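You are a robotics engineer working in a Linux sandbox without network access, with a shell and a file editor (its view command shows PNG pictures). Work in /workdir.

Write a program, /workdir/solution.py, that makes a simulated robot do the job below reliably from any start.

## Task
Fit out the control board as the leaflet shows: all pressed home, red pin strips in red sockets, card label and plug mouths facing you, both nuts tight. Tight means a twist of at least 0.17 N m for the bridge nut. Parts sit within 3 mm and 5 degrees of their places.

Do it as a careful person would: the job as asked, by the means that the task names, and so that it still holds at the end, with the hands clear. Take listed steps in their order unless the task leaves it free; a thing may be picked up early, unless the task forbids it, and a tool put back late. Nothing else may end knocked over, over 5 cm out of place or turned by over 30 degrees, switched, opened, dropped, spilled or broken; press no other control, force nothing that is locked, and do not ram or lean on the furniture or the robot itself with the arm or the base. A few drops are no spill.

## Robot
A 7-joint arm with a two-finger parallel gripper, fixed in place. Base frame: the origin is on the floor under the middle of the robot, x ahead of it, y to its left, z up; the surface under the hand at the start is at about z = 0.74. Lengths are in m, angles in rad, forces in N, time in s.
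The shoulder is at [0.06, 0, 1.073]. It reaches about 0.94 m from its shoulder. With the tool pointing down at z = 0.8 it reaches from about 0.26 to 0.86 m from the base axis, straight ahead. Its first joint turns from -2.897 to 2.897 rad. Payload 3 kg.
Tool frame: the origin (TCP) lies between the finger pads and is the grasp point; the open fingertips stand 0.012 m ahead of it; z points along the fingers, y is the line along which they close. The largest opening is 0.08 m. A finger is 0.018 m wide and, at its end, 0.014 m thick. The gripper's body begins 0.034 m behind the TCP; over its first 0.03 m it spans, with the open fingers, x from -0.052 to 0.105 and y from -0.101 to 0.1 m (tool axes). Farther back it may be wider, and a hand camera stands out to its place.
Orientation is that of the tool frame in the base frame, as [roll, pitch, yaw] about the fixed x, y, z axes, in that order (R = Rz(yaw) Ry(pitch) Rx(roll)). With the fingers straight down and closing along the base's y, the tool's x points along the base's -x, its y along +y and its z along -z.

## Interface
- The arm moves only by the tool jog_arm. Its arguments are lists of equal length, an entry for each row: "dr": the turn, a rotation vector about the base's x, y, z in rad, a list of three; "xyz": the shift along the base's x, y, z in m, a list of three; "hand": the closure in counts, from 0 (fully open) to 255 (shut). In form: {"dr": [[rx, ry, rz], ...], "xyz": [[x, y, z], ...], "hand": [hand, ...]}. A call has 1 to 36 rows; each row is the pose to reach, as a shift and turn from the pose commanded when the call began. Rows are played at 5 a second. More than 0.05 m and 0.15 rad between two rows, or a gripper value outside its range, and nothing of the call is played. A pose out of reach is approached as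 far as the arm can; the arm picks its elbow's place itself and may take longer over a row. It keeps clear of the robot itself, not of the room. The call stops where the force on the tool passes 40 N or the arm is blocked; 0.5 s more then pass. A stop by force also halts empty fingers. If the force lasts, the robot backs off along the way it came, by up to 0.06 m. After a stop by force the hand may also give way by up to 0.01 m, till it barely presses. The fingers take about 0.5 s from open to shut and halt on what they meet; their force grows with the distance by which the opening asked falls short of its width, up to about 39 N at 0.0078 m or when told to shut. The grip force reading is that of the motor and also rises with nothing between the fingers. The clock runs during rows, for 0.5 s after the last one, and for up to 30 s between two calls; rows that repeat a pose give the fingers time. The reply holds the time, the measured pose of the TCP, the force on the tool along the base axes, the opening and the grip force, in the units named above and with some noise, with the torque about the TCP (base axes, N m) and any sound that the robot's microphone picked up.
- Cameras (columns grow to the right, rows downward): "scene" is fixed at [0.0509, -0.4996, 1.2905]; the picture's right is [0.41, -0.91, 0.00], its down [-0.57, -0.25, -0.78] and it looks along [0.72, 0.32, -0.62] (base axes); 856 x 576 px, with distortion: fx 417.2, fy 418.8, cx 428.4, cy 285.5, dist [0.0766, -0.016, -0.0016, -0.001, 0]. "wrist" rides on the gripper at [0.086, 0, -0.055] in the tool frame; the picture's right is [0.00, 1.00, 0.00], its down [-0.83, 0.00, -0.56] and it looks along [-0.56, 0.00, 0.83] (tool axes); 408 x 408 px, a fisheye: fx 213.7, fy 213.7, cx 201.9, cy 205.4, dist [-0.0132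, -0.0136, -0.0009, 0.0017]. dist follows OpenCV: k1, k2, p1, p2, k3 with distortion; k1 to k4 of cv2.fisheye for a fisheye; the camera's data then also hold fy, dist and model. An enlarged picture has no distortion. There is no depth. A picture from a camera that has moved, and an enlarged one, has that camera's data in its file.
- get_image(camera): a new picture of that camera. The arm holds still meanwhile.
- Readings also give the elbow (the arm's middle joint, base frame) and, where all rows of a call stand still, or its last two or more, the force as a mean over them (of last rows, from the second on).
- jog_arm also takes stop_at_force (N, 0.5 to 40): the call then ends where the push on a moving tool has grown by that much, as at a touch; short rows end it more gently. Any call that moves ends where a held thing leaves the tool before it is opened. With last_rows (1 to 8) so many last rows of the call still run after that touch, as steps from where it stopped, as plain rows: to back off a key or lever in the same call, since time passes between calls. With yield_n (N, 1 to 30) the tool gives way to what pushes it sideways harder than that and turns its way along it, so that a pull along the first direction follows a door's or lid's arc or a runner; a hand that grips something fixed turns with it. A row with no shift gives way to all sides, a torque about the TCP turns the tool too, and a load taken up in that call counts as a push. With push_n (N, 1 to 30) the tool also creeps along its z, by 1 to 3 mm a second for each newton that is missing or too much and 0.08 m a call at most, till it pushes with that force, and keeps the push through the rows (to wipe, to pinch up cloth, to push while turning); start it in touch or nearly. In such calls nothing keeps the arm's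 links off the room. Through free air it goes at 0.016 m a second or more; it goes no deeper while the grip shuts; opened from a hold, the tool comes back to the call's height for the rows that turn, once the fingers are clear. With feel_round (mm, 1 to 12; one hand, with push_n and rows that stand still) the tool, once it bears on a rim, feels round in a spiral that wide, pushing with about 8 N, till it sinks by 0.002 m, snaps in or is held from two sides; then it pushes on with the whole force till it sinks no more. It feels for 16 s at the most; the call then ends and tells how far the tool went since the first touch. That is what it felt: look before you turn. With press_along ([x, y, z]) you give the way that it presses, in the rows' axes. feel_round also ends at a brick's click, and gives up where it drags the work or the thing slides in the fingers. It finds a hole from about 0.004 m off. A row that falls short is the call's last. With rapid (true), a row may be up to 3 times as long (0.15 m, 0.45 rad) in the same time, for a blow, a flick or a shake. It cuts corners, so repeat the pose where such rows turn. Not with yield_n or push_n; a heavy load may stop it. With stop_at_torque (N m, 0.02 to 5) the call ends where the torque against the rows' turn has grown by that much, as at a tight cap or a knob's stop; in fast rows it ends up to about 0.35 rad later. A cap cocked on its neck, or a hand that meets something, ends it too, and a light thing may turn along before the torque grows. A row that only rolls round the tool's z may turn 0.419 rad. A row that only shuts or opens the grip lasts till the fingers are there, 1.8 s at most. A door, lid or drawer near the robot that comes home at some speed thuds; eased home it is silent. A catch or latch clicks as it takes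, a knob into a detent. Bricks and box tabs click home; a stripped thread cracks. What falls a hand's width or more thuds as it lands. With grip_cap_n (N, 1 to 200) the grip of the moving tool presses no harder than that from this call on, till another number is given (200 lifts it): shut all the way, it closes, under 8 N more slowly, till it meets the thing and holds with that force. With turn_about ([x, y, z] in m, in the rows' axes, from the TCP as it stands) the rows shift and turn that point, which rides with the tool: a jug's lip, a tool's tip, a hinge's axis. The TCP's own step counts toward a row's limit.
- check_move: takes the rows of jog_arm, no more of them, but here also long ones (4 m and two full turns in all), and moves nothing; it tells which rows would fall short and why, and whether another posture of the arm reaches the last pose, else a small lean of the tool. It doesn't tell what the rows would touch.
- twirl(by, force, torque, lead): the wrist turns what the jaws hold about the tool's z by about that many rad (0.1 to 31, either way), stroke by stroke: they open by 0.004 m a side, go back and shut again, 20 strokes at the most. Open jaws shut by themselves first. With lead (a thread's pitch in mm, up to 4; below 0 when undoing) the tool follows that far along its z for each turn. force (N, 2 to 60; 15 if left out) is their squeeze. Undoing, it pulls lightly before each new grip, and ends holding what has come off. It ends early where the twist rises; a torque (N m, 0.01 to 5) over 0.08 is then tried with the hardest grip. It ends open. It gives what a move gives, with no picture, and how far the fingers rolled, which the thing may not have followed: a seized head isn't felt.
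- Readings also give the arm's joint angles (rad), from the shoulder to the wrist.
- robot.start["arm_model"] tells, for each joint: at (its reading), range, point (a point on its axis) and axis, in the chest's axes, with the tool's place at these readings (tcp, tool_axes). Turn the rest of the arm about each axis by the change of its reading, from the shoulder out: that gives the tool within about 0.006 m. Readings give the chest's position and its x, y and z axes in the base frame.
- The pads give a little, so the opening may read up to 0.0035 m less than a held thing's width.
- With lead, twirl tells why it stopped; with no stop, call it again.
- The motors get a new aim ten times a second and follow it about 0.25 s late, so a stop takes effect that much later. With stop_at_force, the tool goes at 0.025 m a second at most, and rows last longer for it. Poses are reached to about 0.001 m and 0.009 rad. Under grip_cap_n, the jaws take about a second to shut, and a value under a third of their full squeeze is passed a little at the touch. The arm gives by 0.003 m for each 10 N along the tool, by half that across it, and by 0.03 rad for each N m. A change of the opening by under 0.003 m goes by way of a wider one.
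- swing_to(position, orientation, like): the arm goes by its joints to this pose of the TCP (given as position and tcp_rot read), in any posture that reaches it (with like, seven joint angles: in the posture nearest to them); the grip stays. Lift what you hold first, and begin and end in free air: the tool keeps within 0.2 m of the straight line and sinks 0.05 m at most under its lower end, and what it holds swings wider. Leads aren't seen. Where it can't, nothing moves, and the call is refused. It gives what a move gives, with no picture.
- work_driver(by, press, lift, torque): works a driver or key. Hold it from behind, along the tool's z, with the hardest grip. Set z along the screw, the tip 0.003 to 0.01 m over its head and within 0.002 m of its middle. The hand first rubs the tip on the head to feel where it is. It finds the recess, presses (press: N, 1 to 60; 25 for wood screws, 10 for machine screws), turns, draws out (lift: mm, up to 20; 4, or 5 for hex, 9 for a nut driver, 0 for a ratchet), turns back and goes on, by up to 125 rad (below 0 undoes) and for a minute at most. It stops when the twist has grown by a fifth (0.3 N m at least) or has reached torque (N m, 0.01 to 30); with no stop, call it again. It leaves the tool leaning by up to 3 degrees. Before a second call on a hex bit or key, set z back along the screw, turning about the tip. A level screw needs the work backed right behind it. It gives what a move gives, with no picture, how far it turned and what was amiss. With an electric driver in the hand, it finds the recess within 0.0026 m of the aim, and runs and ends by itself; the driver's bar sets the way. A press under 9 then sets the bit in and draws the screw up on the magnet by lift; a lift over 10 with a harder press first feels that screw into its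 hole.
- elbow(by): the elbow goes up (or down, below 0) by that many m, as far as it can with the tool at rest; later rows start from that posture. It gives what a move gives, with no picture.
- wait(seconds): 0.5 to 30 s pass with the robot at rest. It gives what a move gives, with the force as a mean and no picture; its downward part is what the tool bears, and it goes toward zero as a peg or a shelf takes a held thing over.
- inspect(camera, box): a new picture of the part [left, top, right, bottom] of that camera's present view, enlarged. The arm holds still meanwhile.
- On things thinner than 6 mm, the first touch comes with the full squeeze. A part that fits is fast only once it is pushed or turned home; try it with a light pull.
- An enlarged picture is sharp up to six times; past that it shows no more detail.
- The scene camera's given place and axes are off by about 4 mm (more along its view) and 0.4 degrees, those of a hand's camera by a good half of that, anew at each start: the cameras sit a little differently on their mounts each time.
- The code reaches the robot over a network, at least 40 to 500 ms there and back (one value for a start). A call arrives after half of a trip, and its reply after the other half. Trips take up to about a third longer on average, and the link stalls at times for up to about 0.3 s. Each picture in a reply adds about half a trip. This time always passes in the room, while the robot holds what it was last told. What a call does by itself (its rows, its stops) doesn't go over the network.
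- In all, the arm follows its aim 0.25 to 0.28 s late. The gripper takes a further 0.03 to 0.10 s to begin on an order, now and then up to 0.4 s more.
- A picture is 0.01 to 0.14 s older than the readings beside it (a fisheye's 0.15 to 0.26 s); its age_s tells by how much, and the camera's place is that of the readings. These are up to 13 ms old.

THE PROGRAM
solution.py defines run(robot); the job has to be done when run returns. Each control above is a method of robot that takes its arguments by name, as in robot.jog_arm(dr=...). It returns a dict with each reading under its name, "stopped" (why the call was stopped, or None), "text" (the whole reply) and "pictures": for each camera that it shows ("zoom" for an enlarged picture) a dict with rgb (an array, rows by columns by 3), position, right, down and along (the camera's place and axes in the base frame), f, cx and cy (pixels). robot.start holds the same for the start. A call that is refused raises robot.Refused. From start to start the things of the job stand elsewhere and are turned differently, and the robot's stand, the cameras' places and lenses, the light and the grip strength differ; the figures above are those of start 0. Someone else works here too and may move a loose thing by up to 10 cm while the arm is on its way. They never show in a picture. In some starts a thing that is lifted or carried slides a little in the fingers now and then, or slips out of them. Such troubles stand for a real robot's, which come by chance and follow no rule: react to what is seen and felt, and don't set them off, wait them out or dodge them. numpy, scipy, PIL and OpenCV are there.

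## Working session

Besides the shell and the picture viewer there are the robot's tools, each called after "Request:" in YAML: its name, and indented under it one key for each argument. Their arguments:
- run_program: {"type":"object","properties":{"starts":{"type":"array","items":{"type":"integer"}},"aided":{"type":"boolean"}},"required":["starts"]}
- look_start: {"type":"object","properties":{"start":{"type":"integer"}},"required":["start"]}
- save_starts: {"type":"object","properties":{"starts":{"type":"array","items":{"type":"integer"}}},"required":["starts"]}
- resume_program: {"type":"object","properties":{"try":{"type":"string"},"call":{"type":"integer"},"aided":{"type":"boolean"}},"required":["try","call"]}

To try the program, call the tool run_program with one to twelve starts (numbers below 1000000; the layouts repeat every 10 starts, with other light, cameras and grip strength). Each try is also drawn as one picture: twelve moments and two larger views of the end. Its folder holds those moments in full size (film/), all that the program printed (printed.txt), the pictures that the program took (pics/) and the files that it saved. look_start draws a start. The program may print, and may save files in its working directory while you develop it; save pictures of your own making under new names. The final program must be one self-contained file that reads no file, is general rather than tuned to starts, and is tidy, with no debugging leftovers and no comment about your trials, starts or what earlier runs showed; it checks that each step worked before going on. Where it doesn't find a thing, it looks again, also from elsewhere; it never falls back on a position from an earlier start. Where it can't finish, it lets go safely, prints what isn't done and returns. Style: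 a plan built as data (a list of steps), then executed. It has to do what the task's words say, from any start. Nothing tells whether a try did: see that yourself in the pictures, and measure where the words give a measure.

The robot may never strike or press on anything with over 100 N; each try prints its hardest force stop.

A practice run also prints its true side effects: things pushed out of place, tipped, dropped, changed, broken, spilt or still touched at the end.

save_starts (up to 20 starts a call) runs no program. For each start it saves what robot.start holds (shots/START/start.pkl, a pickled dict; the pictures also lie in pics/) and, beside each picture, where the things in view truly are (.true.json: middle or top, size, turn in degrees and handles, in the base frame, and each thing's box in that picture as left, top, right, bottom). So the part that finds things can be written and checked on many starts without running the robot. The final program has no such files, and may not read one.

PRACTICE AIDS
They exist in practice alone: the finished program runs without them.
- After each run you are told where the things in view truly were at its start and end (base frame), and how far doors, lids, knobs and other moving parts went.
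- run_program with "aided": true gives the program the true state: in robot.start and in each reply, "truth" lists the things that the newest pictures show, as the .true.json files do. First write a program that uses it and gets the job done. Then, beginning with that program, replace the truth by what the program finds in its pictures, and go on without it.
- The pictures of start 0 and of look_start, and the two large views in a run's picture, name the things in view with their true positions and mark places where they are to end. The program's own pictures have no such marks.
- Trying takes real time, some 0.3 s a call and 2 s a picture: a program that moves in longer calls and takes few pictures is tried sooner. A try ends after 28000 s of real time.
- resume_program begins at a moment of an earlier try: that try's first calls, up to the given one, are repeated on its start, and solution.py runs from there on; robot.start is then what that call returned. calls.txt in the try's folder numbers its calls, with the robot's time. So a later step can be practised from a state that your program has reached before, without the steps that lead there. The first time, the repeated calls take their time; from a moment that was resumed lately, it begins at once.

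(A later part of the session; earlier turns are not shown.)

```bash
cd /workdir; cat src/45_world.py; cat /tmp/p1.py; cat /tmp/sub.py; cat /tmp/calls.py
```

```text
# ---------------------------------------------------------------- what stands where

MAP_CORNER, MAP_SIZE, TALL = np.array([0.1, -0.85]), (1050, 1700), 3.0


class Heights:
    """A map, by the mm, of how high things rise; walls and shelves beyond the table count as tall."""

    def __init__(self, table, level, things):
        self.map = np.full(MAP_SIZE, TALL, np.float32)
        self.map[:int((table[:, 0].min() + 0.1 - MAP_CORNER[0]) / MM)] = level
        middle = table.mean(0)
        cv2.fillConvexPoly(self.map, self.cells(table + 0.02 * unit(middle - table))[:, ::-1], level)
        slabs = [slab for thing in things for slab in self.slabs(thing)]
        for top, corners in sorted(slabs, key=lambda slab: slab[0]):
            cv2.fillConvexPoly(self.map, cv2.convexHull(self.cells(corners, 16)[:, ::-1]), float(top), shift=4)

    @staticmethod
    def slabs(thing):
        """A thing's solids, sliced so that each slice has a nearly level top."""
        doubt = 0 if thing.exact else 2 * MM
        for solid in thing.kind.solids:
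            corners, size = solid.corners, solid.hi - solid.lo
            rise = np.abs(thing.T[2, :3])
            axis = np.argmax(np.where(rise < 0.98, size * rise, 0))
            cuts = np.linspace(solid.lo[axis], solid.hi[axis], int(size[axis] * rise[axis] * (rise[axis] < 0.98) / (3 * MM)) + 2)
            for a, b in zip(cuts, cuts[1:]):
                piece = corners.copy()
                piece[:, axis] = np.clip(piece[:, axis], a, b)
                piece = apply(thing.T, piece)
                yield piece[:, 2].max() + doubt, piece + doubt * unit(piece - piece.mean(0))

    @staticmethod
    def cells(points, fine=1):
        return np.round((points[..., :2] - MAP_CORNER) * (fine / MM)).astype(np.int32)

    def at(self, points, grown=None):
        i, j = np.moveaxis(self.cells(points), -1, 0)
        return (self.map if grown is None else grown)[np.clip(i, 0, MAP_SIZE[0] - 1), np.clip(j, 0, MAP_SIZE[1] - 1)]

    def grown(self, mm):
        return cv2.dilate(self.map, np.ones((2 * mm + 1,) * 2, np.uint8))

    @cached_property
    def near(self):
        return self.grown(1)

    @cached_property
    def wide(self):
        return self.grown(4) + 1.5 * MM

    @cached_property
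    def far(self):
        return self.grown(16) + 12 * MM

    def gap(self, points, grown=None):
        """How far the points could all sink before one touches."""
        return (points[..., 2] - self.at(points, grown)).min(-1)


class World:
    def __init__(self):
        self.table, self.level = rectangle(200, 1100, -750, 750)[:, :2], 0.74
        self.fixtures, self.loose, self.fitted = {}, [], []
        self.snags = []     # points where something was found caught in its tray
        self.maps = {}

    @property
    def things(self):
        return [*self.fixtures.values(), *self.fitted, *self.loose]

    def place(self, kind, T, exact=False):
        """Note where a fixture stands; what has been fitted goes with the board."""
        if kind is BOARD:
            for thing in self.fitted:
                thing.T = T @ inverse(self.fixtures[BOARD].T) @ thing.T
        self.fixtures[kind] = Thing(kind, T, exact)

    def heights(self, *without):
        things = [thing for thing in self.things if thing not in without]
        key = b"".join(thing.T.tobytes() + bytes(int(thing.exact)) for thing in things)
        if key not in self.maps:
            self.maps = dict(list(self.maps.items())[-1:] + [(key, Heights(self.table, self.level, things))])
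        return self.maps[key]

    def screens(self, point, *without):
        """The solids of other things that stand near enough to a point to hide some of it."""
        screens = []
        for thing in self.things:
            lo, hi = thing.kind.shape.core
            local = apply(inverse(thing.T), point)
            near = norm(np.maximum(np.maximum(lo - local, local - hi), 0)) < (0.3 if thing.kind is LEAFLET else 0.06)
            if near.any() and thing not in without:
                screens.append((thing.T, lo[near], hi[near]))
        return screens

    def floor(self, point):
        """The height of the table, tray or board under a point."""
        for thing in self.fixtures.values():
            base, local = thing.kind.solids[0], apply(inverse(thing.T), point)
            if thing.kind is not LEAFLET and (local > base.lo)[:2].all() and (local < base.hi)[:2].all():
                return thing.T[2, 3] + base.hi[2]
        return self.level

    def rested(self, kind, T):
        """A pose made to lie truly flat, if it nearly does so on an even floor; in a holder, a thing may lean."""
        if kind.holders and T[2, 2] > 0.7:
            return T
        middle, heights = apply(T, kind.shape.middle), self.heights(*self.loose)
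        flat = resting(kind, settled(kind, T), np.r_[middle[:2], self.floor(middle)])
        alone = heights.gap(apply(flat, kind.shape.cloud), heights.near) > -0.5 * MM
        near = norm(apply(flat, kind.shape.middle) - middle) < 2 * MM and degrees_apart(flat, T) < (20 if alone else 5)
        return flat if near else T

    def caught(self, thing):
        """How often a thing has been found caught where it is."""
        return sum(norm((thing.middle - snag)[:2]) < 25 * MM for snag in self.snags)

    def holders(self, kind):
        """Poses of a kind with its tips at the mouths of its holders, and how deep each holder is."""
        return [(self.fixtures[owner].T @ pose(p=np.array([x, y, top]) * MM), min(top - TRAY_FLOOR, kind.tongue) * MM)
                for owner, (x, y, _, _, top) in kind.holders]

    def perches(self):
        """The tops of the plugs' holders, where a flat thing lies with its edges free."""
        return [apply(self.fixtures[FITTINGS_TRAY].T, np.array([x, y, top]) * MM) for x, y, _, _, top in PLUG_HOLDERS]

    def identify(self, kinds, point, views, *without):
        """Each plausible kind's best match near a point, the best first."""
        patches, screens = [Patch(view, point) for view in views], self.screens(point, *without)
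        floor, heights = self.floor(point), self.heights(*self.loose)
        hued = [kind for kind in kinds if kind not in COLOURLESS
                and max(patch.area(kind.solids[0].colour) for patch in patches) > 12]
        matches = []
        for group in (hued, [kind for kind in kinds if kind in COLOURLESS]):
            rated = [(kind, guesses(kind, patches, floor, 3)) for kind in group]
            for kind, found in rated:
                held = [shifted(T, -depth * UP) for T, depth in self.holders(kind)]
                starts = [T for T in held if norm(apply(T, kind.shape.middle) - point) < 20 * MM]
                starts += [T for T, score in found if score > 0.55 * max(score for _, found in rated for _, score in found)]
                if starts:
                    matches.append((kind, best_match(kind, starts, views, screens,
                                                     lambda T: len(views) * likelihood(kind, T, heights, floor))))
            if any(m.good and m.colour > 0.7 for _, m in matches):
                break
        return sorted(matches, key=lambda found: -found[1].score * found[1].edges)

    def free_spots(self, *without, avoid=()):
        """Places on the bare table within easy reach, the roomiest first."""
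        heights, step = self.heights(*without), 10
        free = (heights.wide[::step, ::step] < self.level + 2 * MM).astype(np.uint8)
        for point in avoid:
            cv2.circle(free, (heights.cells(point)[::-1] // step).tolist(), 3, 0, -1)
        cells = np.stack(np.meshgrid(*map(np.arange, free.shape), indexing="ij"), -1) * step * MM + MAP_CORNER
        room = np.minimum(cv2.distanceTransform(free, cv2.DIST_L2, 5) * step * MM, 0.13)
        worth = room - 0.25 * np.abs(norm(cells) - 0.5) - 0.05 * np.abs(cells[..., 1])
        worth[(inset_in(self.table, cells) < 0.08) | (room < 0.04) | (norm(cells) > 0.72)] = -1
        while worth.max() > -1:
            spot = cells.reshape(-1, 2)[worth.argmax()]
            worth[norm(cells - spot) < 0.12] = -1
            yield np.r_[spot, self.level]


def settled(kind, R):
    """The nearest attitude in which a kind lies still on a table."""
    downs = kind.downs @ R[:3, :3].T
    return least_turn(downs[downs[:, 2].argmin()], -UP) @ R[:3, :3]


def resting(kind, R, spot):
    middle = R @ kind.shape.middle
    return pose(R, spot - [middle[0], middle[1], (kind.shape.corners @ R[2]).min()])


def likelihood(kind, T, heights, floor):
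    """A bonus for standing upright, less what speaks against a pose that floats or is sunk in the ground."""
    points = apply(T, kind.shape.corners)
    floating = heights.gap(apply(T, kind.shape.cloud), heights.near) - 2 * MM
    sunk = floor - points[:, 2].min() - 2 * MM
    return 12 * (T[2, 2] > 0.999) - 15 * np.clip(max(floating, sunk) / MM, 0, 4)


def overlap(a, b):
    """Whether two things would take up much the same room."""
    for one, other in ((a, b), (b, a)):
        inner = 0.6 * one.kind.shape.skin + 0.4 * one.kind.shape.middle
        local, (lo, hi) = apply(inverse(other.T) @ one.T, inner)[:, None], other.kind.shape.core
        if ((local > lo) & (local < hi)).all(2).any(1).mean() > 0.15:
            return True
    return False
exec(open('/workdir/off.py').read())
rng=np.random.default_rng(1)
def show(m): 
    W0=m.start@m.pinch.G; W1=m.goal@m.pinch.G; p=lambda W:np.degrees(np.arcsin(W[2,0]))
    if m.way in('drag','rake'): return '%s%s%s'%(m.way,np.round(m.thing.middle[:2]*1000),np.round((m.goal-m.start)[:2,3]*1000))
    sk=degrees_apart(m.start,m.thing.T); sd=norm(apply(m.start,m.thing.kind.shape.middle)-m.thing.middle)*1000
    return '%s[%s p%.0f>%.0f a%.0f c%.1f%s]'%(m.way[:3],'xyz'[np.abs(m.pinch.G[:3,1]).argmax()],p(W0),p(W1),m.pinch.area,m.cost,' skew%.0f side%.0f'%(sk,sd) if sd>1 or(sk>10 and not m.thing.kind.round) else '')
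for s in map(int,sys.argv[1:]):
    r=Run('02[01]_start%d'%s); W=r.world; P=Planner(W,r.chain); t0=time.process_time(); out=[]
    for st in PLAN:
        S=W.fixtures[BOARD].T@pose(p=np.array([st.x,st.y,st.home])*MM); line=[]; t1=time.process_time()
        for it in range(7):
            things=[t for t in W.loose if t.kind is st.kind]
            m=things and P.next_move(things,S)
            if not m:
                line.append('NONE '+' '.join(fmt(t.T) for t in things))
                if things: W.loose.remove(things[0])
                break
            k=m.thing.kind; W.loose.remove(m.thing)
            if m.way!='socket' or m.cost>2.5: line.append(('' if k is st.kind else k.name)+show(m))
            if m.way=='socket': W.fitted.append(Thing(k,m.goal,True)); break
            T=m.goal; R=settled(k,T)
            if m.way=='rake': T=turned(T,turn('z',rng.uniform(-30,30)),apply(T,k.shape.middle))
            W.loose.append(Thing(k,T if m.way in('drag','rake') else pose(R,T[:3,3]) if m.way=='holder' else resting(k,R,np.r_[apply(T,k.shape.middle)[:2],W.level]),True))
        if line: out.append(st.kind.name[:6]+':'+' '.join(line)+' %.0fs'%(time.process_time()-t1))
    print(s,'%.0fs'%(time.process_time()-t0),*[o for o in out if len(o)>int(os.environ.get('L',45)) or 'NONE' in o or 'skew' in o],sep='\n   ',flush=True)
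def sub(path, old, new, count=1):
    path='/workdir/'+path
    s=open(path).read(); assert old in s, (path, old); open(path,'w').write(s.replace(old,new,count))
def between(path, a, b, new):
    path='/workdir/'+path
    s=open(path).read(); i=s.index(a); j=s.index(b,i) if b else len(s); open(path,'w').write(s[:i]+new+s[j:])
import sys, pickle, numpy as np
from scipy.spatial.transform import Rotation
def pickles(f):
    out=[]
    with open(f,'rb') as h:
        while True:
            try: out.append(pickle.load(h))
            except EOFError: return out
C=pickles('/workdir/runs/%s/calls.pkl'%sys.argv[1]); a,b=float(sys.argv[2]),float(sys.argv[3]); name=sys.argv[4] if len(sys.argv)>4 else None
for i,c in enumerate(C):
    if 'clock' in c and a<=c['clock']<=b:
        n,k=c['call']; o={x:y for x,y in k.items() if x not in('xyz','dr','hand','press_along','box','camera','like','orientation','position')}
        s='%d %.1f %s'%(i+1,c['clock'],n[:5])
        if 'xyz' in k: s+=' n%d d%s r%.0f h%d'%(k['xyz'][0],np.round(np.array(k['xyz'][1])*1000,1),np.degrees(np.linalg.norm(k['dr'][1])),k['hand'][1])
        s+=' '+' '.join('%s=%s'%(x[:6],y) for x,y in o.items())
        if 'position' in c: s+=' -> %s %s F%s o%.1f g%.0f'%(np.round(np.array(c['position'])*1000-[0,0,740],1),np.round(np.degrees(c['tcp_rot'])).astype(int),c.get('mean force',c['ft_force']),c['opening']*1000,c.get('gripper_force',0))
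        s+=' '+str(c.get('heard') or '')+' '+str(c.get('stopped') or '')[:60]
        if name:
            for t in c.get('truth') or ():
                if name in t['name'] and np.linalg.norm(np.array(t['centre'][:2])-c['position'][:2])<float(sys.argv[5] if len(sys.argv)>5 else .06): s+=' |%s y%.0f t%.0f'%(np.round(np.array(t['centre'])*1000-[0,0,740],1),t['yaw'],t['tilt'])
        print(s.replace('  ',' ').replace('  ',' '))
```

```bash
cd /workdir; cat dev.py hooks.py t_a.py mk.sh | cut -c1-200
```

```text
# ================================================================ development aids (never in the final file)
import pickle, time, traceback
LOG, NAMED = [], {}
for _k in KIT + [BRIDGE, BOARD, DRIVER_TRAY, FITTINGS_TRAY, LEAFLET, LEAFLET_FOOT]: NAMED[_k.name] = _k
DEV = dict(arm=None, n=0, file=None)
def log(*a):
    if DEV['file'] is None: DEV['file'] = open('log.txt', 'w')
    arm = DEV['arm']
    print('%6.1f %5.1f p%d' % (arm.reading['clock'] if arm else 0, time.process_time(), DEV['n']), *a, file=DEV['file'], flush=True)
def fmt(T):
    if T is None: return 'None'
    e = Rotation.from_matrix(T[:3, :3]).as_euler('xyz', degrees=True)
    return '(%.1f %.1f %.1f|%.1f %.1f %.1f)' % (*(T[:3, 3] * 1000 - [0, 0, 740]), *e)
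def fmtm(m): return 's%.0f e%.2f c%.2f l%.0f d%.0f' % (m.score, m.edges, m.colour, m.length, m.lead)
def after(cls, name):
    def deco(f):
        old = getattr(cls, name)
        def new(self, *a, **k):
            try: r = old(self, *a, **k)
            except Trouble as t:
                log('TROUBLE in', name, str(t)[:150]); raise
            f(self, r, *a, **k); return r
        setattr(cls, name, new)
    return deco
@after(Arm, '__init__')
def _(self, r, *a): DEV['arm'] = self
@after(View, '__init__')
def _(self, r, picture, camera, opening):
    if DEV['arm'] is None or DEV.get('offline'): return
    DEV['n'] += 1; self.n = DEV['n']
    d = {k: v for k, v in picture.items() if k != 'rgb'}; d['opening'] = opening; d['truth'] = DEV.get('truth')
    d['png'] = cv2.imencode('.png', np.ascontiguousarray(picture['rgb']))[1]
    with open('views.pkl' if DEV['n'] <= 150 else 'views%d.pkl' % ((DEV['n'] - 1) // 150), 'ab') as f: pickle.dump(d, f)
def snapshot(world, tag):
    arm = DEV['arm']; c = arm.camera
    def T(t): return (t.kind.name, t.T, t.exact, [v.n for v in t.views])
    d = dict(tag=tag, clock=arm.reading['clock'], table=world.table, level=world.level, fixtures=[T(t) for t in world.fixtures.values()],
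             loose=[T(t) for t in world.loose], fitted=[T(t) for t in world.fitted], camera=dict(vars(c)), reading={k: v for k, v in arm.reading.items() if k not in ('pictures',)},
             start={k: v for k, v in arm.robot.start.items() if k != 'pictures'})
    with open('worlds.pkl', 'ab') as f: pickle.dump(d, f)
@after(World, 'identify')
def _(self, r, kinds, point, views, *a, **k):
    log('identify', np.round(point * 1000 - [0, 0, 740]), [v.n for v in views], *['%s %s %s;' % (kd.name, fmtm(m), fmt(m.T) if i == 0 else '') for i, (kd, m) in enumerate(r[:2])])
@after(Lookout, 'calibrate')
def _(self, r): log('calibrated', np.round(self.camera.error * 1000, 1), fmt(self.world.fixtures[BOARD].T))
@after(Lookout, 'sweep')
def _(self, r): log('swept', r[0][0].n)
@after(Lookout, 'survey')
def _(self, r, *a): log('surveyed; missing', [k.name for k in self.missing()]); snapshot(self.world, 'survey')
@after(Arm, 'swing')
def _(self, r, goal, q): log('swing', np.round(self.q - q, 2))
@after(Arm, 'travel')
def _(self, r, goal):
    q = self.chain.posture(goal); e = norm((self.T - goal)[:3, 3])
    if q is None or np.abs(self.q - q).max() > 0.4 or e > 2 * MM: log('travel', fmt(goal), 'err %.1f' % (e * 1000), None if q is None else np.round(self.q - q, 2))
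def rel(T):
    B = DEV['arm'].world.fixtures[BOARD].T; L = inverse(B) @ T
    return '[%.1f %.1f %.1f|%.1f %.1f %.1f]' % (*(L[:3, 3] * 1000), *Rotation.from_matrix(L[:3, :3]).as_euler('xyz', degrees=True))
def showmove(m):
    if m is None: return 'NONE'
    W0 = m.start @ m.pinch.G; W1 = m.goal @ m.pinch.G; p = lambda W: np.degrees(np.arcsin(W[2, 0]))
    return '%s %s %s -> %s [%s y%.0f p%.0f>y%.0f p%.0f a%.0f w%.1f o%.1f c%.1f]' % (m.way, m.thing.kind.name, fmt(m.thing.T), np.round(m.goal[:2, 3] * 1000), 'xyz'[np.abs(m.pinch.G[:3, 1]).argmax()], 
@after(Planner, 'next_move')
def _(self, r, things, seat):
    log('MOVE', showmove(r))
    if not DEV.get('offline'): snapshot(self.world, 'move')
_match = match
def match(*a, **k):
    DEV['m'] = _match(*a, **k); DEV['ms'] = DEV.get('ms', [])[-8:] + [DEV['m']]; return DEV['m']
def wrap(cls, name, note):
    old = getattr(cls, name)
    def new(self, *a, **k):
        pre = dict(load=DEV['arm'].load and DEV['arm'].load.T.copy(), T=DEV['arm'].T)
        try: r = old(self, *a, **k)
        except Trouble as t:
            log('TROUBLE in', name, str(t)[:150], fmtm(DEV['m']) if 'm' in DEV else ''); raise
        note(self, r, pre, *a, **k); return r
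    setattr(cls, name, new)
wrap(Lookout, 'examine', lambda s, r, pre, t: log('examined', t.kind.name, fmtm(DEV['m']), fmt(t.T)))
class Spy:
    def __init__(s, robot): s.r = robot
    def __getattr__(s, n):
        f = getattr(s.r, n)
        if n in ('start', 'Refused'): return f
        def g(**k):
            r = f(**k); DEV['truth'] = r.get('truth')
            d = {a: b for a, b in r.items() if a not in ('pictures', 'text', 'chest axes', 'chest position')}
            d['call'] = (n, {a: (len(b), b[-1]) if a in ('xyz', 'dr', 'hand') else b for a, b in k.items()})
            if 'feel_round' in k or n == 'twirl' or r.get('stopped') or r.get('heard'): d['text'] = r['text']
            with open('calls.pkl', 'ab') as h: pickle.dump(d, h)
            if n == 'twirl': log(' twirl', k, 'z %.1f' % (r['position'][2] * 1000 - 740), r.get('fingers rolled'), r.get('strokes'), r['moment'], 'q7 %.2f' % r['joint angles'][6], r.get('heard') or ''
            elif (r.get('stopped') or r.get('heard')) and not (DEV.get('quiet') and 'as much as was asked' in str(r.get('stopped'))): log('   !', n, r.get('heard') or '', str(r.get('stopped') or '')[:
            if r.get('clock', 0) > DEV.get('limit', 1e9): raise SystemExit('time limit')
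            return r
        return g
_run = run
def run(robot):
    try: _run(Spy(robot))
    except BaseException: traceback.print_exc(); log(traceback.format_exc())
    snapshot(DEV['arm'].world, 'end'); import resource; print(resource.getrusage(0).ru_maxrss // 1024, 'MB', round(DEV['arm'].reading['clock']), 's', round(time.process_time()), 'cpu', DEV['n'], 'pics
import os
TRUE_NAME = {'blue driver': 'blue stepper', 'gold driver': 'gold stepper', 'nut': 'nut', 'plug': 'plug', 'relay': 'relay', 'radio module': 'radio', 'memory card': 'card', 'memory stick': 'stick', 'fan
def truly(thing):
    """the true thing nearest to an estimated one: offset of its middle (mm, in the thing's axes), yaw and tilt"""
    ts = [t for t in DEV.get('truth') or () if 'centre' in t and max(t['size']) < 2.2 * thing.kind.shape.radius + 0.004]
    if not ts: return 'no truth'
    c = apply(thing.T, thing.kind.shape.corners); mid = (c.min(0) + c.max(0)) / 2
    t = min(ts, key=lambda t: norm(np.array(t['centre']) - mid))
    return 'TRUE %s d%s dyaw %.0f tilt %s/%.0f z%s' % (t['name'][:14], np.round((np.array(t['centre']) - mid) @ (thing.T[:3, :3] if thing.tilt < 30 else np.eye(3)) * 1000, 1), wrapped(t['yaw'] - headi
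wrap(Handler, 'come_over', lambda s, r, pre, m: log(' over', fmtm(DEV['m']), np.round(r * 1000, 2), truly(m.thing)))
wrap(Handler, 'take', lambda s, r, pre, m: log(' took %.1f' % (s.arm.opening * 1000), np.round((s.arm.load.T @ m.pinch.G)[:3, 3] * 1000, 2)))
wrap(Handler, 'weight', lambda s, r, pre, *a: a and log(' weight %.2f' % r))
def _load(s, r, pre, view):
    if degrees_between(s.carried().middle - view.eye, -UP) < 30: return log(' load unseen', truly(s.carried()))
    m = DEV['ms'][-5]; c = s.arm.load.kind.shape.middle; was = Thing(s.arm.load.kind, s.arm.T @ pre['load'])
    log(' load', fmtm(m), np.round((apply(m.T, c) - was.middle) @ was.T[:3, :3] * 1000, 2), [round(x.score) for x in DEV['ms'][-5:]], ('ADOPTED %.1f' % ((s.carried().T - was.T)[2, 3] * 1000)) * (not n
wrap(Arm, 'stand_off', lambda s, r, pre, ground, *a: log('  off %.1f -> %.1f' % ((pre['T'][2, 3] - ground) * 1000, (s.T[2, 3] - ground) * 1000), np.round(s.force, 1)))
wrap(Handler, 'comes_alone', lambda s, r, pre, e: r or log(' CAUGHT'))
wrap(Handler, 'check_load', _load)
wrap(Handler, 'check_fixture', lambda s, r, pre, f, view: log(' fixture', fmtm(DEV['m']), np.round((inverse(f.T) @ DEV['m'].T)[:2, 3] * 1000, 2)))
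def _push(s, r, pre, force, rows, **o):
    log('  push', force, ' '.join('%s%s' % (k[0], v) for k, v in o.items()), (rel(s.T @ s.load.T) if s.load else rel(s.T)) if BOARD in s.world.fixtures else '', 'd', np.round((s.T - pre['T'])[:3, 3] *
wrap(Arm, 'push', _push)
for _n in ('slip_in', 'set_down', 'slide', 'leave', 'lower_round', 'grip', 'clear_hand', 'set_aside', 'put_back', 'lower', 'press_home', 'release', 'descend', 'tighten'): wrap(Handler, _n, lambda *a, 
wrap(Handler, 'press_top', lambda s, r, pre, t: log(' top', r))
wrap(Handler, 'is_fast', lambda s, r, pre: log(' fast?', r))
def preload(job, folder):
    """take the first survey from an earlier run on the same start"""
    def pickles(f):
        out = []
        with open(f, 'rb') as h:
            while True:
                try: out.append(pickle.load(h))
                except EOFError: return out
    w = next(w for w in pickles(folder + '/worlds.pkl') if w['tag'] in ('survey', 'end')); raw = pickles(folder + '/views.pkl'); cache = {}
    vars(job.arm.camera).update(w['camera']); W = job.world; W.table, W.level = w['table'], w['level']
    def view(n):
        if n not in cache: d = dict(raw[n - 1]); d['rgb'] = cv2.imdecode(d['png'], 1); cache[n] = View(d, job.arm.camera, d['opening'])
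        return cache[n]
    mk = lambda t: Thing(NAMED[t[0]], t[1], t[2], [view(n) for n in t[3]])
    W.fixtures = {NAMED[t[0]]: mk(t) for t in w['fixtures']}; W.loose = [mk(t) for t in w['loose']]
    for t in W.loose:
        if t.kind is not BRIDGE: t.T = W.rested(t.kind, t.T)
    job.lookout.calibrated, job.lookout.surveys, job.stale = True, 1, False
wrap(Lookout, 'sits_right', lambda s, r, pre, t, *a: log('FITTED', t.kind.name, r, fmtm(DEV['ms'][-2]), rel(DEV['ms'][-2].T), 'tight', fmtm(DEV['m']), truly(t)))
START = int(os.getcwd().split('start')[-1].split('/')[0]) if 'start' in os.getcwd() else 0
_advance = Job.advance
class Skip(Exception): pass
def advance(self, step):
    if DEV.get('step') is not step: DEV['step'], DEV['t0'] = step, self.arm.reading['clock']; log('=== STEP', PLAN.index(step), step.kind.name)
    if self.arm.reading['clock'] - DEV['t0'] > DEV.get('step_limit', 1e9): log('SKIPPED'); print('SKIPPED', step.kind.name); return True
    try: return _advance(self, step)
    except Trouble as t: log('STEP TROUBLE', str(t)[:150]); raise
    except Exception: log('BUG', traceback.format_exc()); raise
Job.advance = advance
_top = Handler.press_top
def press_top(self, t):
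    DEV['quiet'] = True
    try: return _top(self, t)
    finally: DEV['quiet'] = False
Handler.press_top = press_top
DEV['limit'] = 4200; DEV['step_limit'] = 1000
#!/bin/bash
cd /workdir && cat src/[0-9]*.py dev.py hooks.py "$@" > solution.py && python -c "import solution" && echo built
```

```bash
cd /workdir; grep -n "40 N" runs/035_start109/log.txt runs/035_start106/log.txt | cut -c1-220; python /tmp/calls.py 035_start109 1535 1605 | cut -c1-220
```

```text
runs/035_start109/log.txt:399:1575.6  55.1 p188    ! jog_arm  stopped in row 1: the force on the tool passed its limit at 40 N (the readings are from after the stop); the commanded pose is now [0.2, 0.1, 0.0]
runs/035_start109/log.txt:400:1576.4  55.1 p188 TROUBLE in release stopped in row 1: the force on the tool passed its limit at 40 N (the readings are from after the stop); the commanded pose is now the measured one s756 
runs/035_start109/log.txt:401:1576.4  55.1 p188 TROUBLE in press_home stopped in row 1: the force on the tool passed its limit at 40 N (the readings are from after the stop); the commanded pose is now the measured one s7
runs/035_start109/log.txt:402:1576.4  55.1 p188 STEP TROUBLE stopped in row 1: the force on the tool passed its limit at 40 N (the readings are from after the stop); the commanded pose is now the measured one
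runs/035_start109/log.txt:408:1597.3  55.1 p188    ! jog_arm  stopped in row 25: the force on the tool passed its limit at 40 N (the readings are from after the stop); the commanded pose is no [0.4, 0.0, 0.3]
runs/035_start106/log.txt:417:2015.4  70.3 p219    ! jog_arm  stopped in row 1: the force on the tool passed its limit at 40 N (the readings are from after the stop); the commanded pose is now [-0.2, 0.3, 0.1]
runs/035_start106/log.txt:418:2016.4  70.3 p219 TROUBLE in grip stopped in row 1: the force on the tool passed its limit at 40 N (the readings are from after the stop); the commanded pose is now the measured one s1528 e0
runs/035_start106/log.txt:419:2016.4  70.3 p219 TROUBLE in take stopped in row 1: the force on the tool passed its limit at 40 N (the readings are from after the stop); the commanded pose is now the measured one s1528 e0
runs/035_start106/log.txt:420:2016.4  70.3 p219 STEP TROUBLE stopped in row 1: the force on the tool passed its limit at 40 N (the readings are from after the stop); the commanded pose is now the measured one
815 1535.2 jog_a n4 d[0. 0. 0.] r0 h255 push_n=6 yield_=1 -> [616.3 -46. 63.6] [180 0 90] F[-0.25, -0.63, 5.22] o0.1 g17 
816 1537.8 jog_a n10 d[0. 0. 0.] r0 h255 push_n=18 yield_=1 -> [617. -46.1 63.3] [180 0 90] F[-1.21, -0.07, 17.02] o0.1 g18 
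817 1539.7 jog_a n6 d[0. 0. 0.] r0 h255 push_n=2 yield_=1 -> [615.2 -46.3 63.7] [-180 0 90] F[0.58, 0.15, 4.35] o0.1 g18 
818 1542.3 jog_a n10 d[ 0. 0. 30.] r0 h255 -> [615.7 -46.3 93.5] [-180 0 90] F[0.07, 0.07, 0.12] o0.1 g17 
820 1546.4 jog_a n10 d[ -33.3 -220.3 76.4] r0 h216 -> [ 580.1 -268.4 168.1] [-180 0 90] F[-0.9, -0.9, -0.3] o12.1 g0 
821 1548.6 jog_a n8 d[ 0. 0. -110.] r0 h216 -> [ 581. -266.5 60.3] [-180 0 90] F[0.19, -0.09, -0.81] o12.1 g0 
823 1550.3 jog_a n4 d[0. 0. 0.] r0 h216 -> [ 581. -266.4 60.3] [-180 0 90] F[-0.03, 0.03, 0.25] o12.1 g0 
824 1553.9 jog_a n15 d[ 0.3 -0.1 -30.2] r0 h216 stop_a=4 -> [ 581.3 -266.7 28.6] [-180 0 90] F[-0.17, -0.34, -0.27] o12.1 g0 
825 1555.3 jog_a n3 d[0. 0. 0.] r0 h255 grip_c=200 -> [ 581.3 -266.7 28.7] [-180 0 90] F[0.25, -0.03, 0.19] o1.6 g22 
826 1557.8 jog_a n9 d[ 0. 0. 12.] r0 h255 -> [ 581.1 -266.6 40.5] [-180 0 90] F[-0.31, 0.05, -0.07] o1.6 g22 
827 1560.6 jog_a n11 d[ 0.2 -0. 18.2] r0 h255 -> [ 582.3 -265.3 58.2] [-180 0 90] F[-0.04, 0.17, -0.08] o1.6 g22 
828 1563.5 jog_a n11 d[ 77.1 226.6 110.8] r0 h255 -> [658.5 -38.6 170.2] [-180 0 90] F[-0.4, -0.6, 0.5] o1.6 g22 
829 1565.7 jog_a n8 d[ 0. 0. -109.] r0 h255 -> [659.4 -39.4 59.1] [-180 0 90] F[0.25, 0.02, -0.46] o1.6 g22 
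831 1568.0 jog_a n7 d[ -0.9 -0.3 -10. ] r0 h255 stop_a=4 -> [658.5 -40.5 50.4] [-180 0 90] F[0.42, -0.03, -0.1] o1.6 g22 
832 1569.9 jog_a n6 d[0. 0. 0.] r0 h255 push_n=6 yield_=1 -> [658.7 -39.8 42.3] [-180 0 90] F[-0.07, 0.74, 1.65] o1.6 g22 
833 1573.3 jog_a n14 d[0. 0. 0.] r0 h255 push_n=18 yield_=1 -> [658.7 -39.9 36.5] [180 0 90] F[-1.15, 0.8, 15.09] o1.6 g22 snap 
834 1575.6 jog_a n8 d[0. 0. 0.] r0 h255 push_n=2 yield_=1 -> [658.7 -40. 36.5] [-180 0 90] F[2.14, -0.39, 4.02] o1.6 g22 
835 1576.4 jog_a n3 d[0. 0. 0.] r0 h229 grip_c=200 -> [657.9 -39.4 36.2] [-180 0 90] F[-1.19, -0.36, 4.46] o7.6 g0 stopped in row 1: the force on the tool passed its limit at 
836 1577.6 jog_a n3 d[0. 0. 0.] r0 h229 -> [658.1 -39.5 36.4] [-180 0 90] F[0.16, 0.05, -0.24] o7.6 g0 
837 1580.0 jog_a n9 d[0. 0. 9.] r0 h229 stop_a=2.5 -> [658.1 -39.6 45. ] [-180 0 90] F[0.23, 0.38, 0.03] o7.6 g0 
838 1581.9 jog_a n6 d[ 0. 0. 12.] r0 h229 -> [658.1 -40.2 56.2] [-180 0 90] F[0.17, -0.16, -0.04] o7.6 g0 
839 1584.7 jog_a n11 d[ -75.7 -226.8 113.3] r0 h229 -> [ 582.7 -266. 172.2] [-180 0 90] F[0.6, 0.0, 0.0] o7.6 g0 
840 1587.2 jog_a n9 d[ 0.  0. -123.2] r0 h229 -> [ 583.8 -266.6 46.8] [-180 0 90] F[0.02, -0.08, -0.24] o7.6 g0 
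841 1589.0 jog_a n6 d[ 0. 0. 12.] r0 h229 -> [ 583.4 -266.1 60.9] [-180 0 90] F[-0.18, 0.03, 0.02] o7.6 g0 
842 1593.3 jog_a n18 d[-132.9 266.5 110.6] r90 h229 -> [4.485e+02 2.000e-01 1.712e+02] [-180 0 -180] F[-0.6, 0.1, -0.1] o7.6 g0 
843 1595.5 jog_a n8 d[ 0.  0. -114.9] r0 h229 -> [448.7 1.1 55.6] [180 0 180] F[0.07, 0.12, -0.29] o7.6 g0 
844 1597.3 jog_a n6 d[ 0. 0. 12.] r0 h229 -> [4.493e+02 2.000e-01 6.760e+01] [180 0 180] F[-0.31, 0.27, 0.16] o7.6 g0 
845 1602.9 jog_a n30 d[ 0. 0. -67.7] r0 h229 stop_a=4 -> [ 4.492e+02 -1.000e-01 1.270e+01] [180 0 180] F[0.4, 0.0, 0.3] o7.6 g0 stopped in row 25: the force on the tool passed its limit at
846 1604.1 jog_a n3 d[0. 0. 0.9] r0 h229 -> [449.5 0. 13.3] [180 0 180] F[0.01, -0.08, -0.15] o7.6 g0 
```

```bash
cd /workdir; grep -n -B8 -A6 "grip on the fan\|40 N" runs/035_start102/log.txt runs/035_start106/log.txt runs/035_start109/log.txt | grep -i "bridge\|40 N\|off " | cut -c1-260; cat /tmp/stuck.py
```

```text
runs/035_start102/log.txt-428-1867.7  81.1 p213 === STEP 16 fan bridge
runs/035_start102/log.txt-429-1881.0  81.5 p217 examined fan bridge s4052 e0.89 c0.93 l1782 dinf (500.2 122.7 -0.7|0.3 -0.1 84.0)
runs/035_start102/log.txt-430-1881.0  83.2 p217 MOVE socket fan bridge (500.2 122.7 -0.7|0.3 -0.1 84.0) -> [688.  99.] [y y84 p-0>y-95 p0 a140 w39.7 o54.1 c1.8]
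runs/035_start102/log.txt:432:1900.0  83.3 p218 TROUBLE in grip the grip on the fan bridge failed s1533 e0.92 c0.95 l598 dinf
runs/035_start102/log.txt:433:1900.0  83.3 p218 TROUBLE in take the grip on the fan bridge failed s1533 e0.92 c0.95 l598 dinf
runs/035_start102/log.txt:434:1900.0  83.3 p218 STEP TROUBLE the grip on the fan bridge failed
runs/035_start102/log.txt-442-1962.2  90.6 p246 examined fan bridge s3766 e0.90 c0.96 l1656 dinf (501.0 122.8 -0.9|0.4 -0.1 84.1)
runs/035_start102/log.txt-443-1962.2  91.3 p246 MOVE table fan bridge (501.0 122.8 -0.9|0.4 -0.1 84.1) -> [400. 300.] [y y84 p-0>y54 p0 a140 w39.7 o54.1 c2.2]
runs/035_start102/log.txt:445:1977.5  91.4 p247 TROUBLE in grip the grip on the fan bridge failed s1521 e0.91 c0.94 l598 dinf
runs/035_start102/log.txt:446:1977.5  91.4 p247 TROUBLE in take the grip on the fan bridge failed s1521 e0.91 c0.94 l598 dinf
runs/035_start102/log.txt:447:1977.5  91.4 p247 STEP TROUBLE the grip on the fan bridge failed
runs/035_start102/log.txt-454-2046.6  99.4 p275 examined fan bridge s4097 e0.90 c0.95 l1818 dinf (500.8 122.8 -0.8|0.5 -0.1 84.0)
runs/035_start102/log.txt-455-2046.6  99.5 p275 MOVE socket fan bridge (500.8 122.8 -0.8|0.5 -0.1 84.0) -> [688.  99.] [y y84 p-0>y-95 p0 a140 w39.7 o54.1 c1.8]
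runs/035_start102/log.txt:457:2062.3  99.6 p276 TROUBLE in grip the grip on the fan bridge failed s1532 e0.92 c0.94 l598 dinf
runs/035_start102/log.txt:458:2062.3  99.6 p276 TROUBLE in take the grip on the fan bridge failed s1532 e0.92 c0.94 l598 dinf
runs/035_start102/log.txt:459:2062.3  99.6 p276 STEP TROUBLE the grip on the fan bridge failed
runs/035_start106/log.txt-411-1958.7  69.4 p214   off 1.1 -> 1.1 [0.  0.6 0. ]
runs/035_start106/log.txt-414-2002.6  70.1 p218 examined fan bridge s4277 e0.89 c0.91 l1952 dinf (391.1 311.3 -0.4|0.3 0.1 -59.9)
runs/035_start106/log.txt-415-2002.6  70.2 p218 MOVE socket fan bridge (391.1 311.3 -0.4|0.3 0.1 -59.9) -> [518.   7.] [y y-60 p0>y3 p0 a140 w39.7 o54.1 c1.8]
runs/035_start106/log.txt:417:2015.4  70.3 p219    ! jog_arm  stopped in row 1: the force on the tool passed its limit at 40 N (the readings are from after the stop); the commanded pose is now [-0.2, 0.3, 0.1]
runs/035_start106/log.txt:418:2016.4  70.3 p219 TROUBLE in grip stopped in row 1: the force on the tool passed its limit at 40 N (the readings are from after the stop); the commanded pose is now the measured one s1528 e0.92 c0.94 l595 dinf
runs/035_start106/log.txt:419:2016.4  70.3 p219 TROUBLE in take stopped in row 1: the force on the tool passed its limit at 40 N (the readings are from after the stop); the commanded pose is now the measured one s1528 e0.92 c0.94 l595 dinf
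runs/035_start106/log.txt:420:2016.4  70.3 p219 STEP TROUBLE stopped in row 1: the force on the tool passed its limit at 40 N (the readings are from after the stop); the commanded pose is now the measured one
runs/035_start109/log.txt-391-1553.9  54.9 p187   off 0.4 -> 0.4 [-0.2 -0.3 -0.3]
runs/035_start109/log.txt:399:1575.6  55.1 p188    ! jog_arm  stopped in row 1: the force on the tool passed its limit at 40 N (the readings are from after the stop); the commanded pose is now [0.2, 0.1, 0.0]
runs/035_start109/log.txt:400:1576.4  55.1 p188 TROUBLE in release stopped in row 1: the force on the tool passed its limit at 40 N (the readings are from after the stop); the commanded pose is now the measured one s756 e0.93 c0.79 l380 dinf
runs/035_start109/log.txt:401:1576.4  55.1 p188 TROUBLE in press_home stopped in row 1: the force on the tool passed its limit at 40 N (the readings are from after the stop); the commanded pose is now the measured one s756 e0.93 c0.79 l380 dinf
runs/035_start109/log.txt:402:1576.4  55.1 p188 STEP TROUBLE stopped in row 1: the force on the tool passed its limit at 40 N (the readings are from after the stop); the commanded pose is now the measured one
runs/035_start109/log.txt:408:1597.3  55.1 p188    ! jog_arm  stopped in row 25: the force on the tool passed its limit at 40 N (the readings are from after the stop); the commanded pose is no [0.4, 0.0, 0.3]
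runs/035_start109/log.txt-409-1604.1  55.1 p188   off 0.0 -> 0.6 [ 0.  -0.1 -0.2]
runs/035_start109/log.txt-514-2151.9 114.9 p290 examined fan bridge s4359 e0.89 c0.92 l1964 dinf (449.4 -8.0 -0.4|0.0 -0.0 24.4)
runs/035_start109/log.txt-515-2151.9 115.0 p290 MOVE socket fan bridge (449.4 -8.0 -0.4|0.0 -0.0 24.4) -> [701.  48.] [y y24 p-0>y-90 p0 a140 w39.7 o54.0 c1.8]
runs/035_start109/log.txt:517:2165.9 115.1 p291 TROUBLE in grip the grip on the fan bridge failed s1529 e0.94 c0.97 l550 dinf
runs/035_start109/log.txt:518:2165.9 115.1 p291 TROUBLE in take the grip on the fan bridge failed s1529 e0.94 c0.97 l550 dinf
runs/035_start109/log.txt:519:2165.9 115.1 p291 STEP TROUBLE the grip on the fan bridge failed
import sys, pickle, numpy as np, glob
def pickles(f):
    out=[]
    with open(f,'rb') as h:
        while True:
            try: out.append(pickle.load(h))
            except EOFError: return out
for d in sorted(glob.glob('/workdir/runs/03[1-9]*')):
    try: C=pickles(d+'/calls.pkl')
    except Exception: continue
    for i,c in enumerate(C):
        n,k=c['call']
        if n=='jog_arm' and 80*(1-k['hand'][1]/255)>c['opening']*1000+3:
            print(d[-12:],i+1,c['clock'],'asked %.1f got %.1f'%(80*(1-k['hand'][1]/255),c['opening']*1000),'n',k['hand'][0],c['gripper_force'],np.round(np.array(c['position'])*1000-[0,0,740],1),str(c['stopped'])[:50])
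```

```bash
cd /workdir; python /tmp/stuck.py | cut -c1-200 | head -40; grep -n "CAUGHT" runs/035_start107/log.txt; grep -n -B12 -A12 "CAUGHT" runs/035_start107/log.txt | cut -c1-240 | head -60
```

```text
/034_start26 117 345.8 asked 36.1 got 6.7 n 3 0.1 [412.    3.8  60.7] stopped in row 1: the force on the tool passed its
/034_start26 118 352.0 asked 36.1 got 6.8 n 3 0.0 [412.1   3.7  60.7] None
/034_start26 119 354.8 asked 36.1 got 7.4 n 10 0.1 [409.8   4.1  89. ] None
035_start107 690 1184.4 asked 15.7 got 5.0 n 3 0.0 [ 730.4 -197.2   27.8] None
035_start107 691 1185.8 asked 15.7 got 5.0 n 4 0.0 [ 729.7 -196.8   38.7] None
035_start107 692 1187.0 asked 15.7 got 5.0 n 3 0.2 [ 729.6 -196.6   38.4] None
035_start107 693 1189.6 asked 15.7 got 5.1 n 10 0.0 [ 729.6 -196.4   68.4] None
035_start107 694 1193.8 asked 80.0 got 5.1 n 18 0.1 [ 429.3 -484.4  360.5] None
035_start107 695 1194.7 asked 80.0 got 5.1 n 2 0.0 [ 429.5 -484.5  360.5] None
035_start107 701 1198.6 asked 80.0 got 5.4 n 14 0.1 [430.9 -70.3 361.6] None
035_start107 703 1201.2 asked 80.0 got 5.4 n 3 0.0 [429.2 -69.9 362.3] None
035_start107 704 1202.2 asked 80.0 got 5.4 n 2 0.2 [430.7 -70.5 360.7] None
279:1178.3  44.9 p192  CAUGHT
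267-1132.6  44.3 p189   push 4  [-99.1 237.4 12.4|-0.1 -0.2 76.1] d [ 0.6 -0.2 -1.2] [-0.7  0.5  3.1] 
268-1134.0  44.4 p189   push 1  [-98.6 237.3 12.2|-0.3 -0.2 76.0] d [-0.5  0.  -0.2] [-0.4  0.1  1.9] 
269-1139.2  44.4 p189   push 4  [-96.5 236.6 5.9|0.1 -0.1 75.7] d [ 0.2 -0.3 -8.7] [-0.3  0.5  1.9] 
270-1140.9  44.4 p189   push 2 y1 [-95.9 235.6 6.1|-0.0 -0.1 75.8] d [-0.8  0.8  0.2] [-0.2  0.5  2.7] 
271-1143.3  44.4 p189   off 0.0 -> 1.1 [-0.2  0.1 -0.1]
272-1155.2  44.7 p191 identify [ 730. -196.   16.] [190, 191] yellow fuse s187 e0.93 c0.89 l175 dinf (729.8 -196.0 7.1|-0.8 1.5 -88.7);
273-1155.2  44.8 p191 MOVE socket yellow fuse (729.8 -196.0 7.1|-0.8 1.5 -88.7) -> [599.  18.] [y y-89 p2>y-166 p0 a198 w5.4 o15.7 c0.5]
274-1162.3  44.8 p191 swing [ 0.   -0.   -0.01 -0.    0.    0.01  0.  ]
275-1164.5  44.9 p192  over s21 e0.96 c0.39 l54 dinf [-0.05 -0.01  0.  ] no truth
276-1170.6  44.9 p192   off 2.5 -> 0.5 [-0.1 -0.1  0.1]
277-1176.5  44.9 p192  weight 1.84
278-1176.5  44.9 p192    ! jog_arm  stopped in row 7: the force on the tool changed by as much as was asked; the commanded pose now lies on the row's line, as far alo [0.1, 0.5, -0.9]
279:1178.3  44.9 p192  CAUGHT
280-1185.8  44.9 p192 TROUBLE in take it is caught in its tray s21 e0.96 c0.39 l54 dinf
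281-1185.8  44.9 p192 STEP TROUBLE it is caught in its tray
282-1201.2  45.0 p197 swing [ 0.01 -0.   -0.01 -0.   -0.    0.01  0.  ]
283-1209.3  45.2 p202 swing [-0.03 -0.    0.03 -0.   -0.    0.    0.  ]
284-1214.2  45.3 p207 travel (650.0 344.0 360.2|180.0 0.0 180.0) err 3.3 [ 0.04  0.01 -0.06 -0.01  0.03  0.01 -0.02]
285-1225.3  45.5 p213 swing [-0.   -0.    0.01  0.   -0.01  0.    0.  ]
286-1226.2  45.6 p216 swept 193
287-1242.3  50.7 p225 travel (574.4 -292.4 143.4|180.0 0.0 179.9) err 3.9 [-0.03  0.01  0.04 -0.01 -0.01 -0.    0.01]
288-1271.9  51.2 p234 travel (728.0 -222.2 143.4|180.0 0.0 59.8) err 2.1 [ 0.27  0.03 -0.33 -0.    0.28  0.02 -0.16]
289-1271.9  51.7 p236 identify [ 620. -342.   17.] [217, 223] memory card s370 e0.98 c0.89 l378 d318 (614.6 -347.8 4.3|-6.5 -0.0 -75.7);
290-1271.9  51.9 p236 identify [ 635. -409.   19.] [218, 224] memory stick s290 e0.80 c0.92 l218 dinf (630.8 -406.9 7.7|89.3 -3.7 72.9);
291-1271.9  52.0 p236 identify [ 792. -493.    9.] [229, 230]
```

```bash
cd /workdir; python /tmp/calls.py 035_start107 1166 1206 | cut -c1-200; python /tmp/calls.py 034_start26 335 362 | cut -c1-200
```

```text
683 1166.0 jog_a n4 d[0. 0. 0.] r0 h205 -> [ 730.3 -195.8 56.7] [180 -2 92] F[-0.24, -0.23, -0.01] o15.0 g0 
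684 1169.4 jog_a n14 d[ -0.2 -0.4 -29.8] r0 h205 stop_a=4 -> [ 730.2 -197.1 27.7] [-180 -1 91] F[0.16, 0.06, 0.21] o15.0 g0 
685 1170.6 jog_a n3 d[ 0. 0. -0.9] r0 h205 -> [ 730. -196.7 25.7] [-180 -1 91] F[-0.1, -0.09, 0.1] o15.0 g0 
686 1171.9 jog_a n3 d[0. 0. 0.] r0 h255 grip_c=200 -> [ 730.3 -196.7 26.3] [-180 -1 92] F[0.3, -0.01, 1.26] o4.7 g27 
687 1174.3 jog_a n9 d[ 0. 0. 12.] r0 h255 -> [ 729.5 -196.8 38.2] [-180 -1 91] F[0.18, -0.49, -1.59] o4.8 g27 
688 1176.5 jog_a n8 d[0. 0. 0.] r0 h255 -> [ 729.5 -196.8 38.3] [-180 -1 91] F[0.32, -0.28, -1.84] o4.8 g27 
689 1178.3 jog_a n7 d[ 0.1 0. -12. ] r0 h255 stop_a=4 -> [ 730.3 -197.2 27.7] [-180 -1 91] F[-0.01, -0.45, 0.05] o4.8 g28 stopped in row 7: the force on the tool changed by as much a
690 1184.4 jog_a n3 d[0. 0. 0.] r0 h205 grip_c=200 -> [ 730.4 -197.2 27.8] [-180 -1 91] F[0.44, -0.08, -0.2] o5.0 g0 
691 1185.8 jog_a n4 d[-0.4 0.7 11.1] r0 h205 -> [ 729.7 -196.8 38.7] [-180 -1 91] F[0.3, -0.5, -1.4] o5.0 g0 
692 1187.0 jog_a n3 d[0. 0. 0.] r0 h205 -> [ 729.6 -196.6 38.4] [-180 -1 91] F[0.27, -0.23, -1.68] o5.0 g0 
693 1189.6 jog_a n10 d[ 0. 0. 30.] r0 h205 grip_c=200 -> [ 729.6 -196.4 68.4] [-180 -1 91] F[0.04, 0.11, 0.07] o5.1 g0 
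694 1193.8 jog_a n18 d[-299.6 -287.6 291.8] r89 h0 -> [ 429.3 -484.4 360.5] [ 180 0 -180] F[-0.3, -0.3, -0.4] o5.1 g0 
695 1194.7 jog_a n2 d[0. 0. 0.] r0 h0 -> [ 429.5 -484.5 360.5] [180 0 180] F[-0.3, 0.09, 0.04] o5.1 g0 
701 1198.6 jog_a n14 d[ 0. 414. 0.] r0 h0 -> [430.9 -70.3 361.6] [ 180 0 -180] F[-0.1, 0.4, 0.5] o5.4 g0 
702 1200.0 swing -> [430.3 -69.8 360. ] [-180 0 180] F[0.1, 0.6, 0.2] o5.4 g0 
703 1201.2 jog_a n3 d[-0.3 -0.2 2.2] r0 h0 -> [429.2 -69.9 362.3] [180 0 180] F[-0.35, 0.25, -0.11] o5.4 g0 
704 1202.2 jog_a n2 d[ 0.8 -0.1 -2.1] r0 h0 -> [430.7 -70.5 360.7] [-180 0 -180] F[-0.6, -0.8, 0.6] o5.4 g0 
109 335.4 jog_a n2 d[0. 0. 0.] r14 h255 -> [412.2 3.7 61.1] [-180 0 135] F[-7.1, 5.5, 1.2] o0.0 g26 
110 336.6 jog_a n2 d[0. 0. 0.] r14 h255 -> [412.4 2.9 61.4] [-180 0 121] F[-4.9, 3.5, 2.1] o0.0 g26 
111 337.8 jog_a n2 d[0. 0. 0.] r14 h255 -> [413.2 2.9 61.3] [-180 0 107] F[-3.3, 1.0, 0.4] o0.0 g26 
112 339.0 jog_a n2 d[0. 0. 0.] r14 h255 -> [414. 2.4 61.6] [-180 0 93] F[0.6, -0.3, 0.4] o0.0 g26 
113 340.2 jog_a n2 d[0. 0. 0.] r14 h255 -> [413.2 1.7 61.2] [-180 0 79] F[-2.3, 2.4, -1.9] o0.0 g27 
114 341.4 jog_a n2 d[0. 0. 0.] r14 h255 -> [412.4 3. 61.3] [-180 0 65] F[-4.6, 2.3, 0.5] o0.0 g26 
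115 342.8 jog_a n3 d[0. 0. 0.] r0 h255 -> [412.6 2.9 61.3] [-180 0 65] F[-3.7, 2.09, -1.63] o0.0 g26 
116 344.3 jog_a n3 d[0. 0. 0.] r0 h255 -> [412.6 2.9 61.3] [-180 0 65] F[-3.69, 2.11, -1.5] o0.0 g26 
117 345.8 jog_a n3 d[0. 0. 0.] r0 h140 grip_c=200 -> [412. 3.8 60.7] [-180 0 66] F[-2.83, 1.53, 0.62] o6.7 g0 stopped in row 1: the force on the tool passed its limit at 
118 352.0 jog_a n3 d[0. 0. 0.] r0 h140 -> [412.1 3.7 60.7] [-180 0 66] F[3.23, -1.78, -0.97] o6.8 g0 
119 354.8 jog_a n10 d[ 0. 0. 30.] r0 h140 grip_c=200 -> [409.8 4.1 89. ] [-178 1 66] F[0.14, 0.16, -12.84] o7.4 g0 
120 360.8 jog_a n21 d[ 58. 480.2 269.2] r114 h0 -> [469.7 484.9 360.4] [-180 0 180] F[0.5, 1.1, 0.6] o79.5 g0 
121 362.0 jog_a n2 d[0. 0. 0.] r0 h0 -> [469.4 484.1 360.1] [180 0 180] F[0.02, -0.08, -0.25] o79.5 g0 
```

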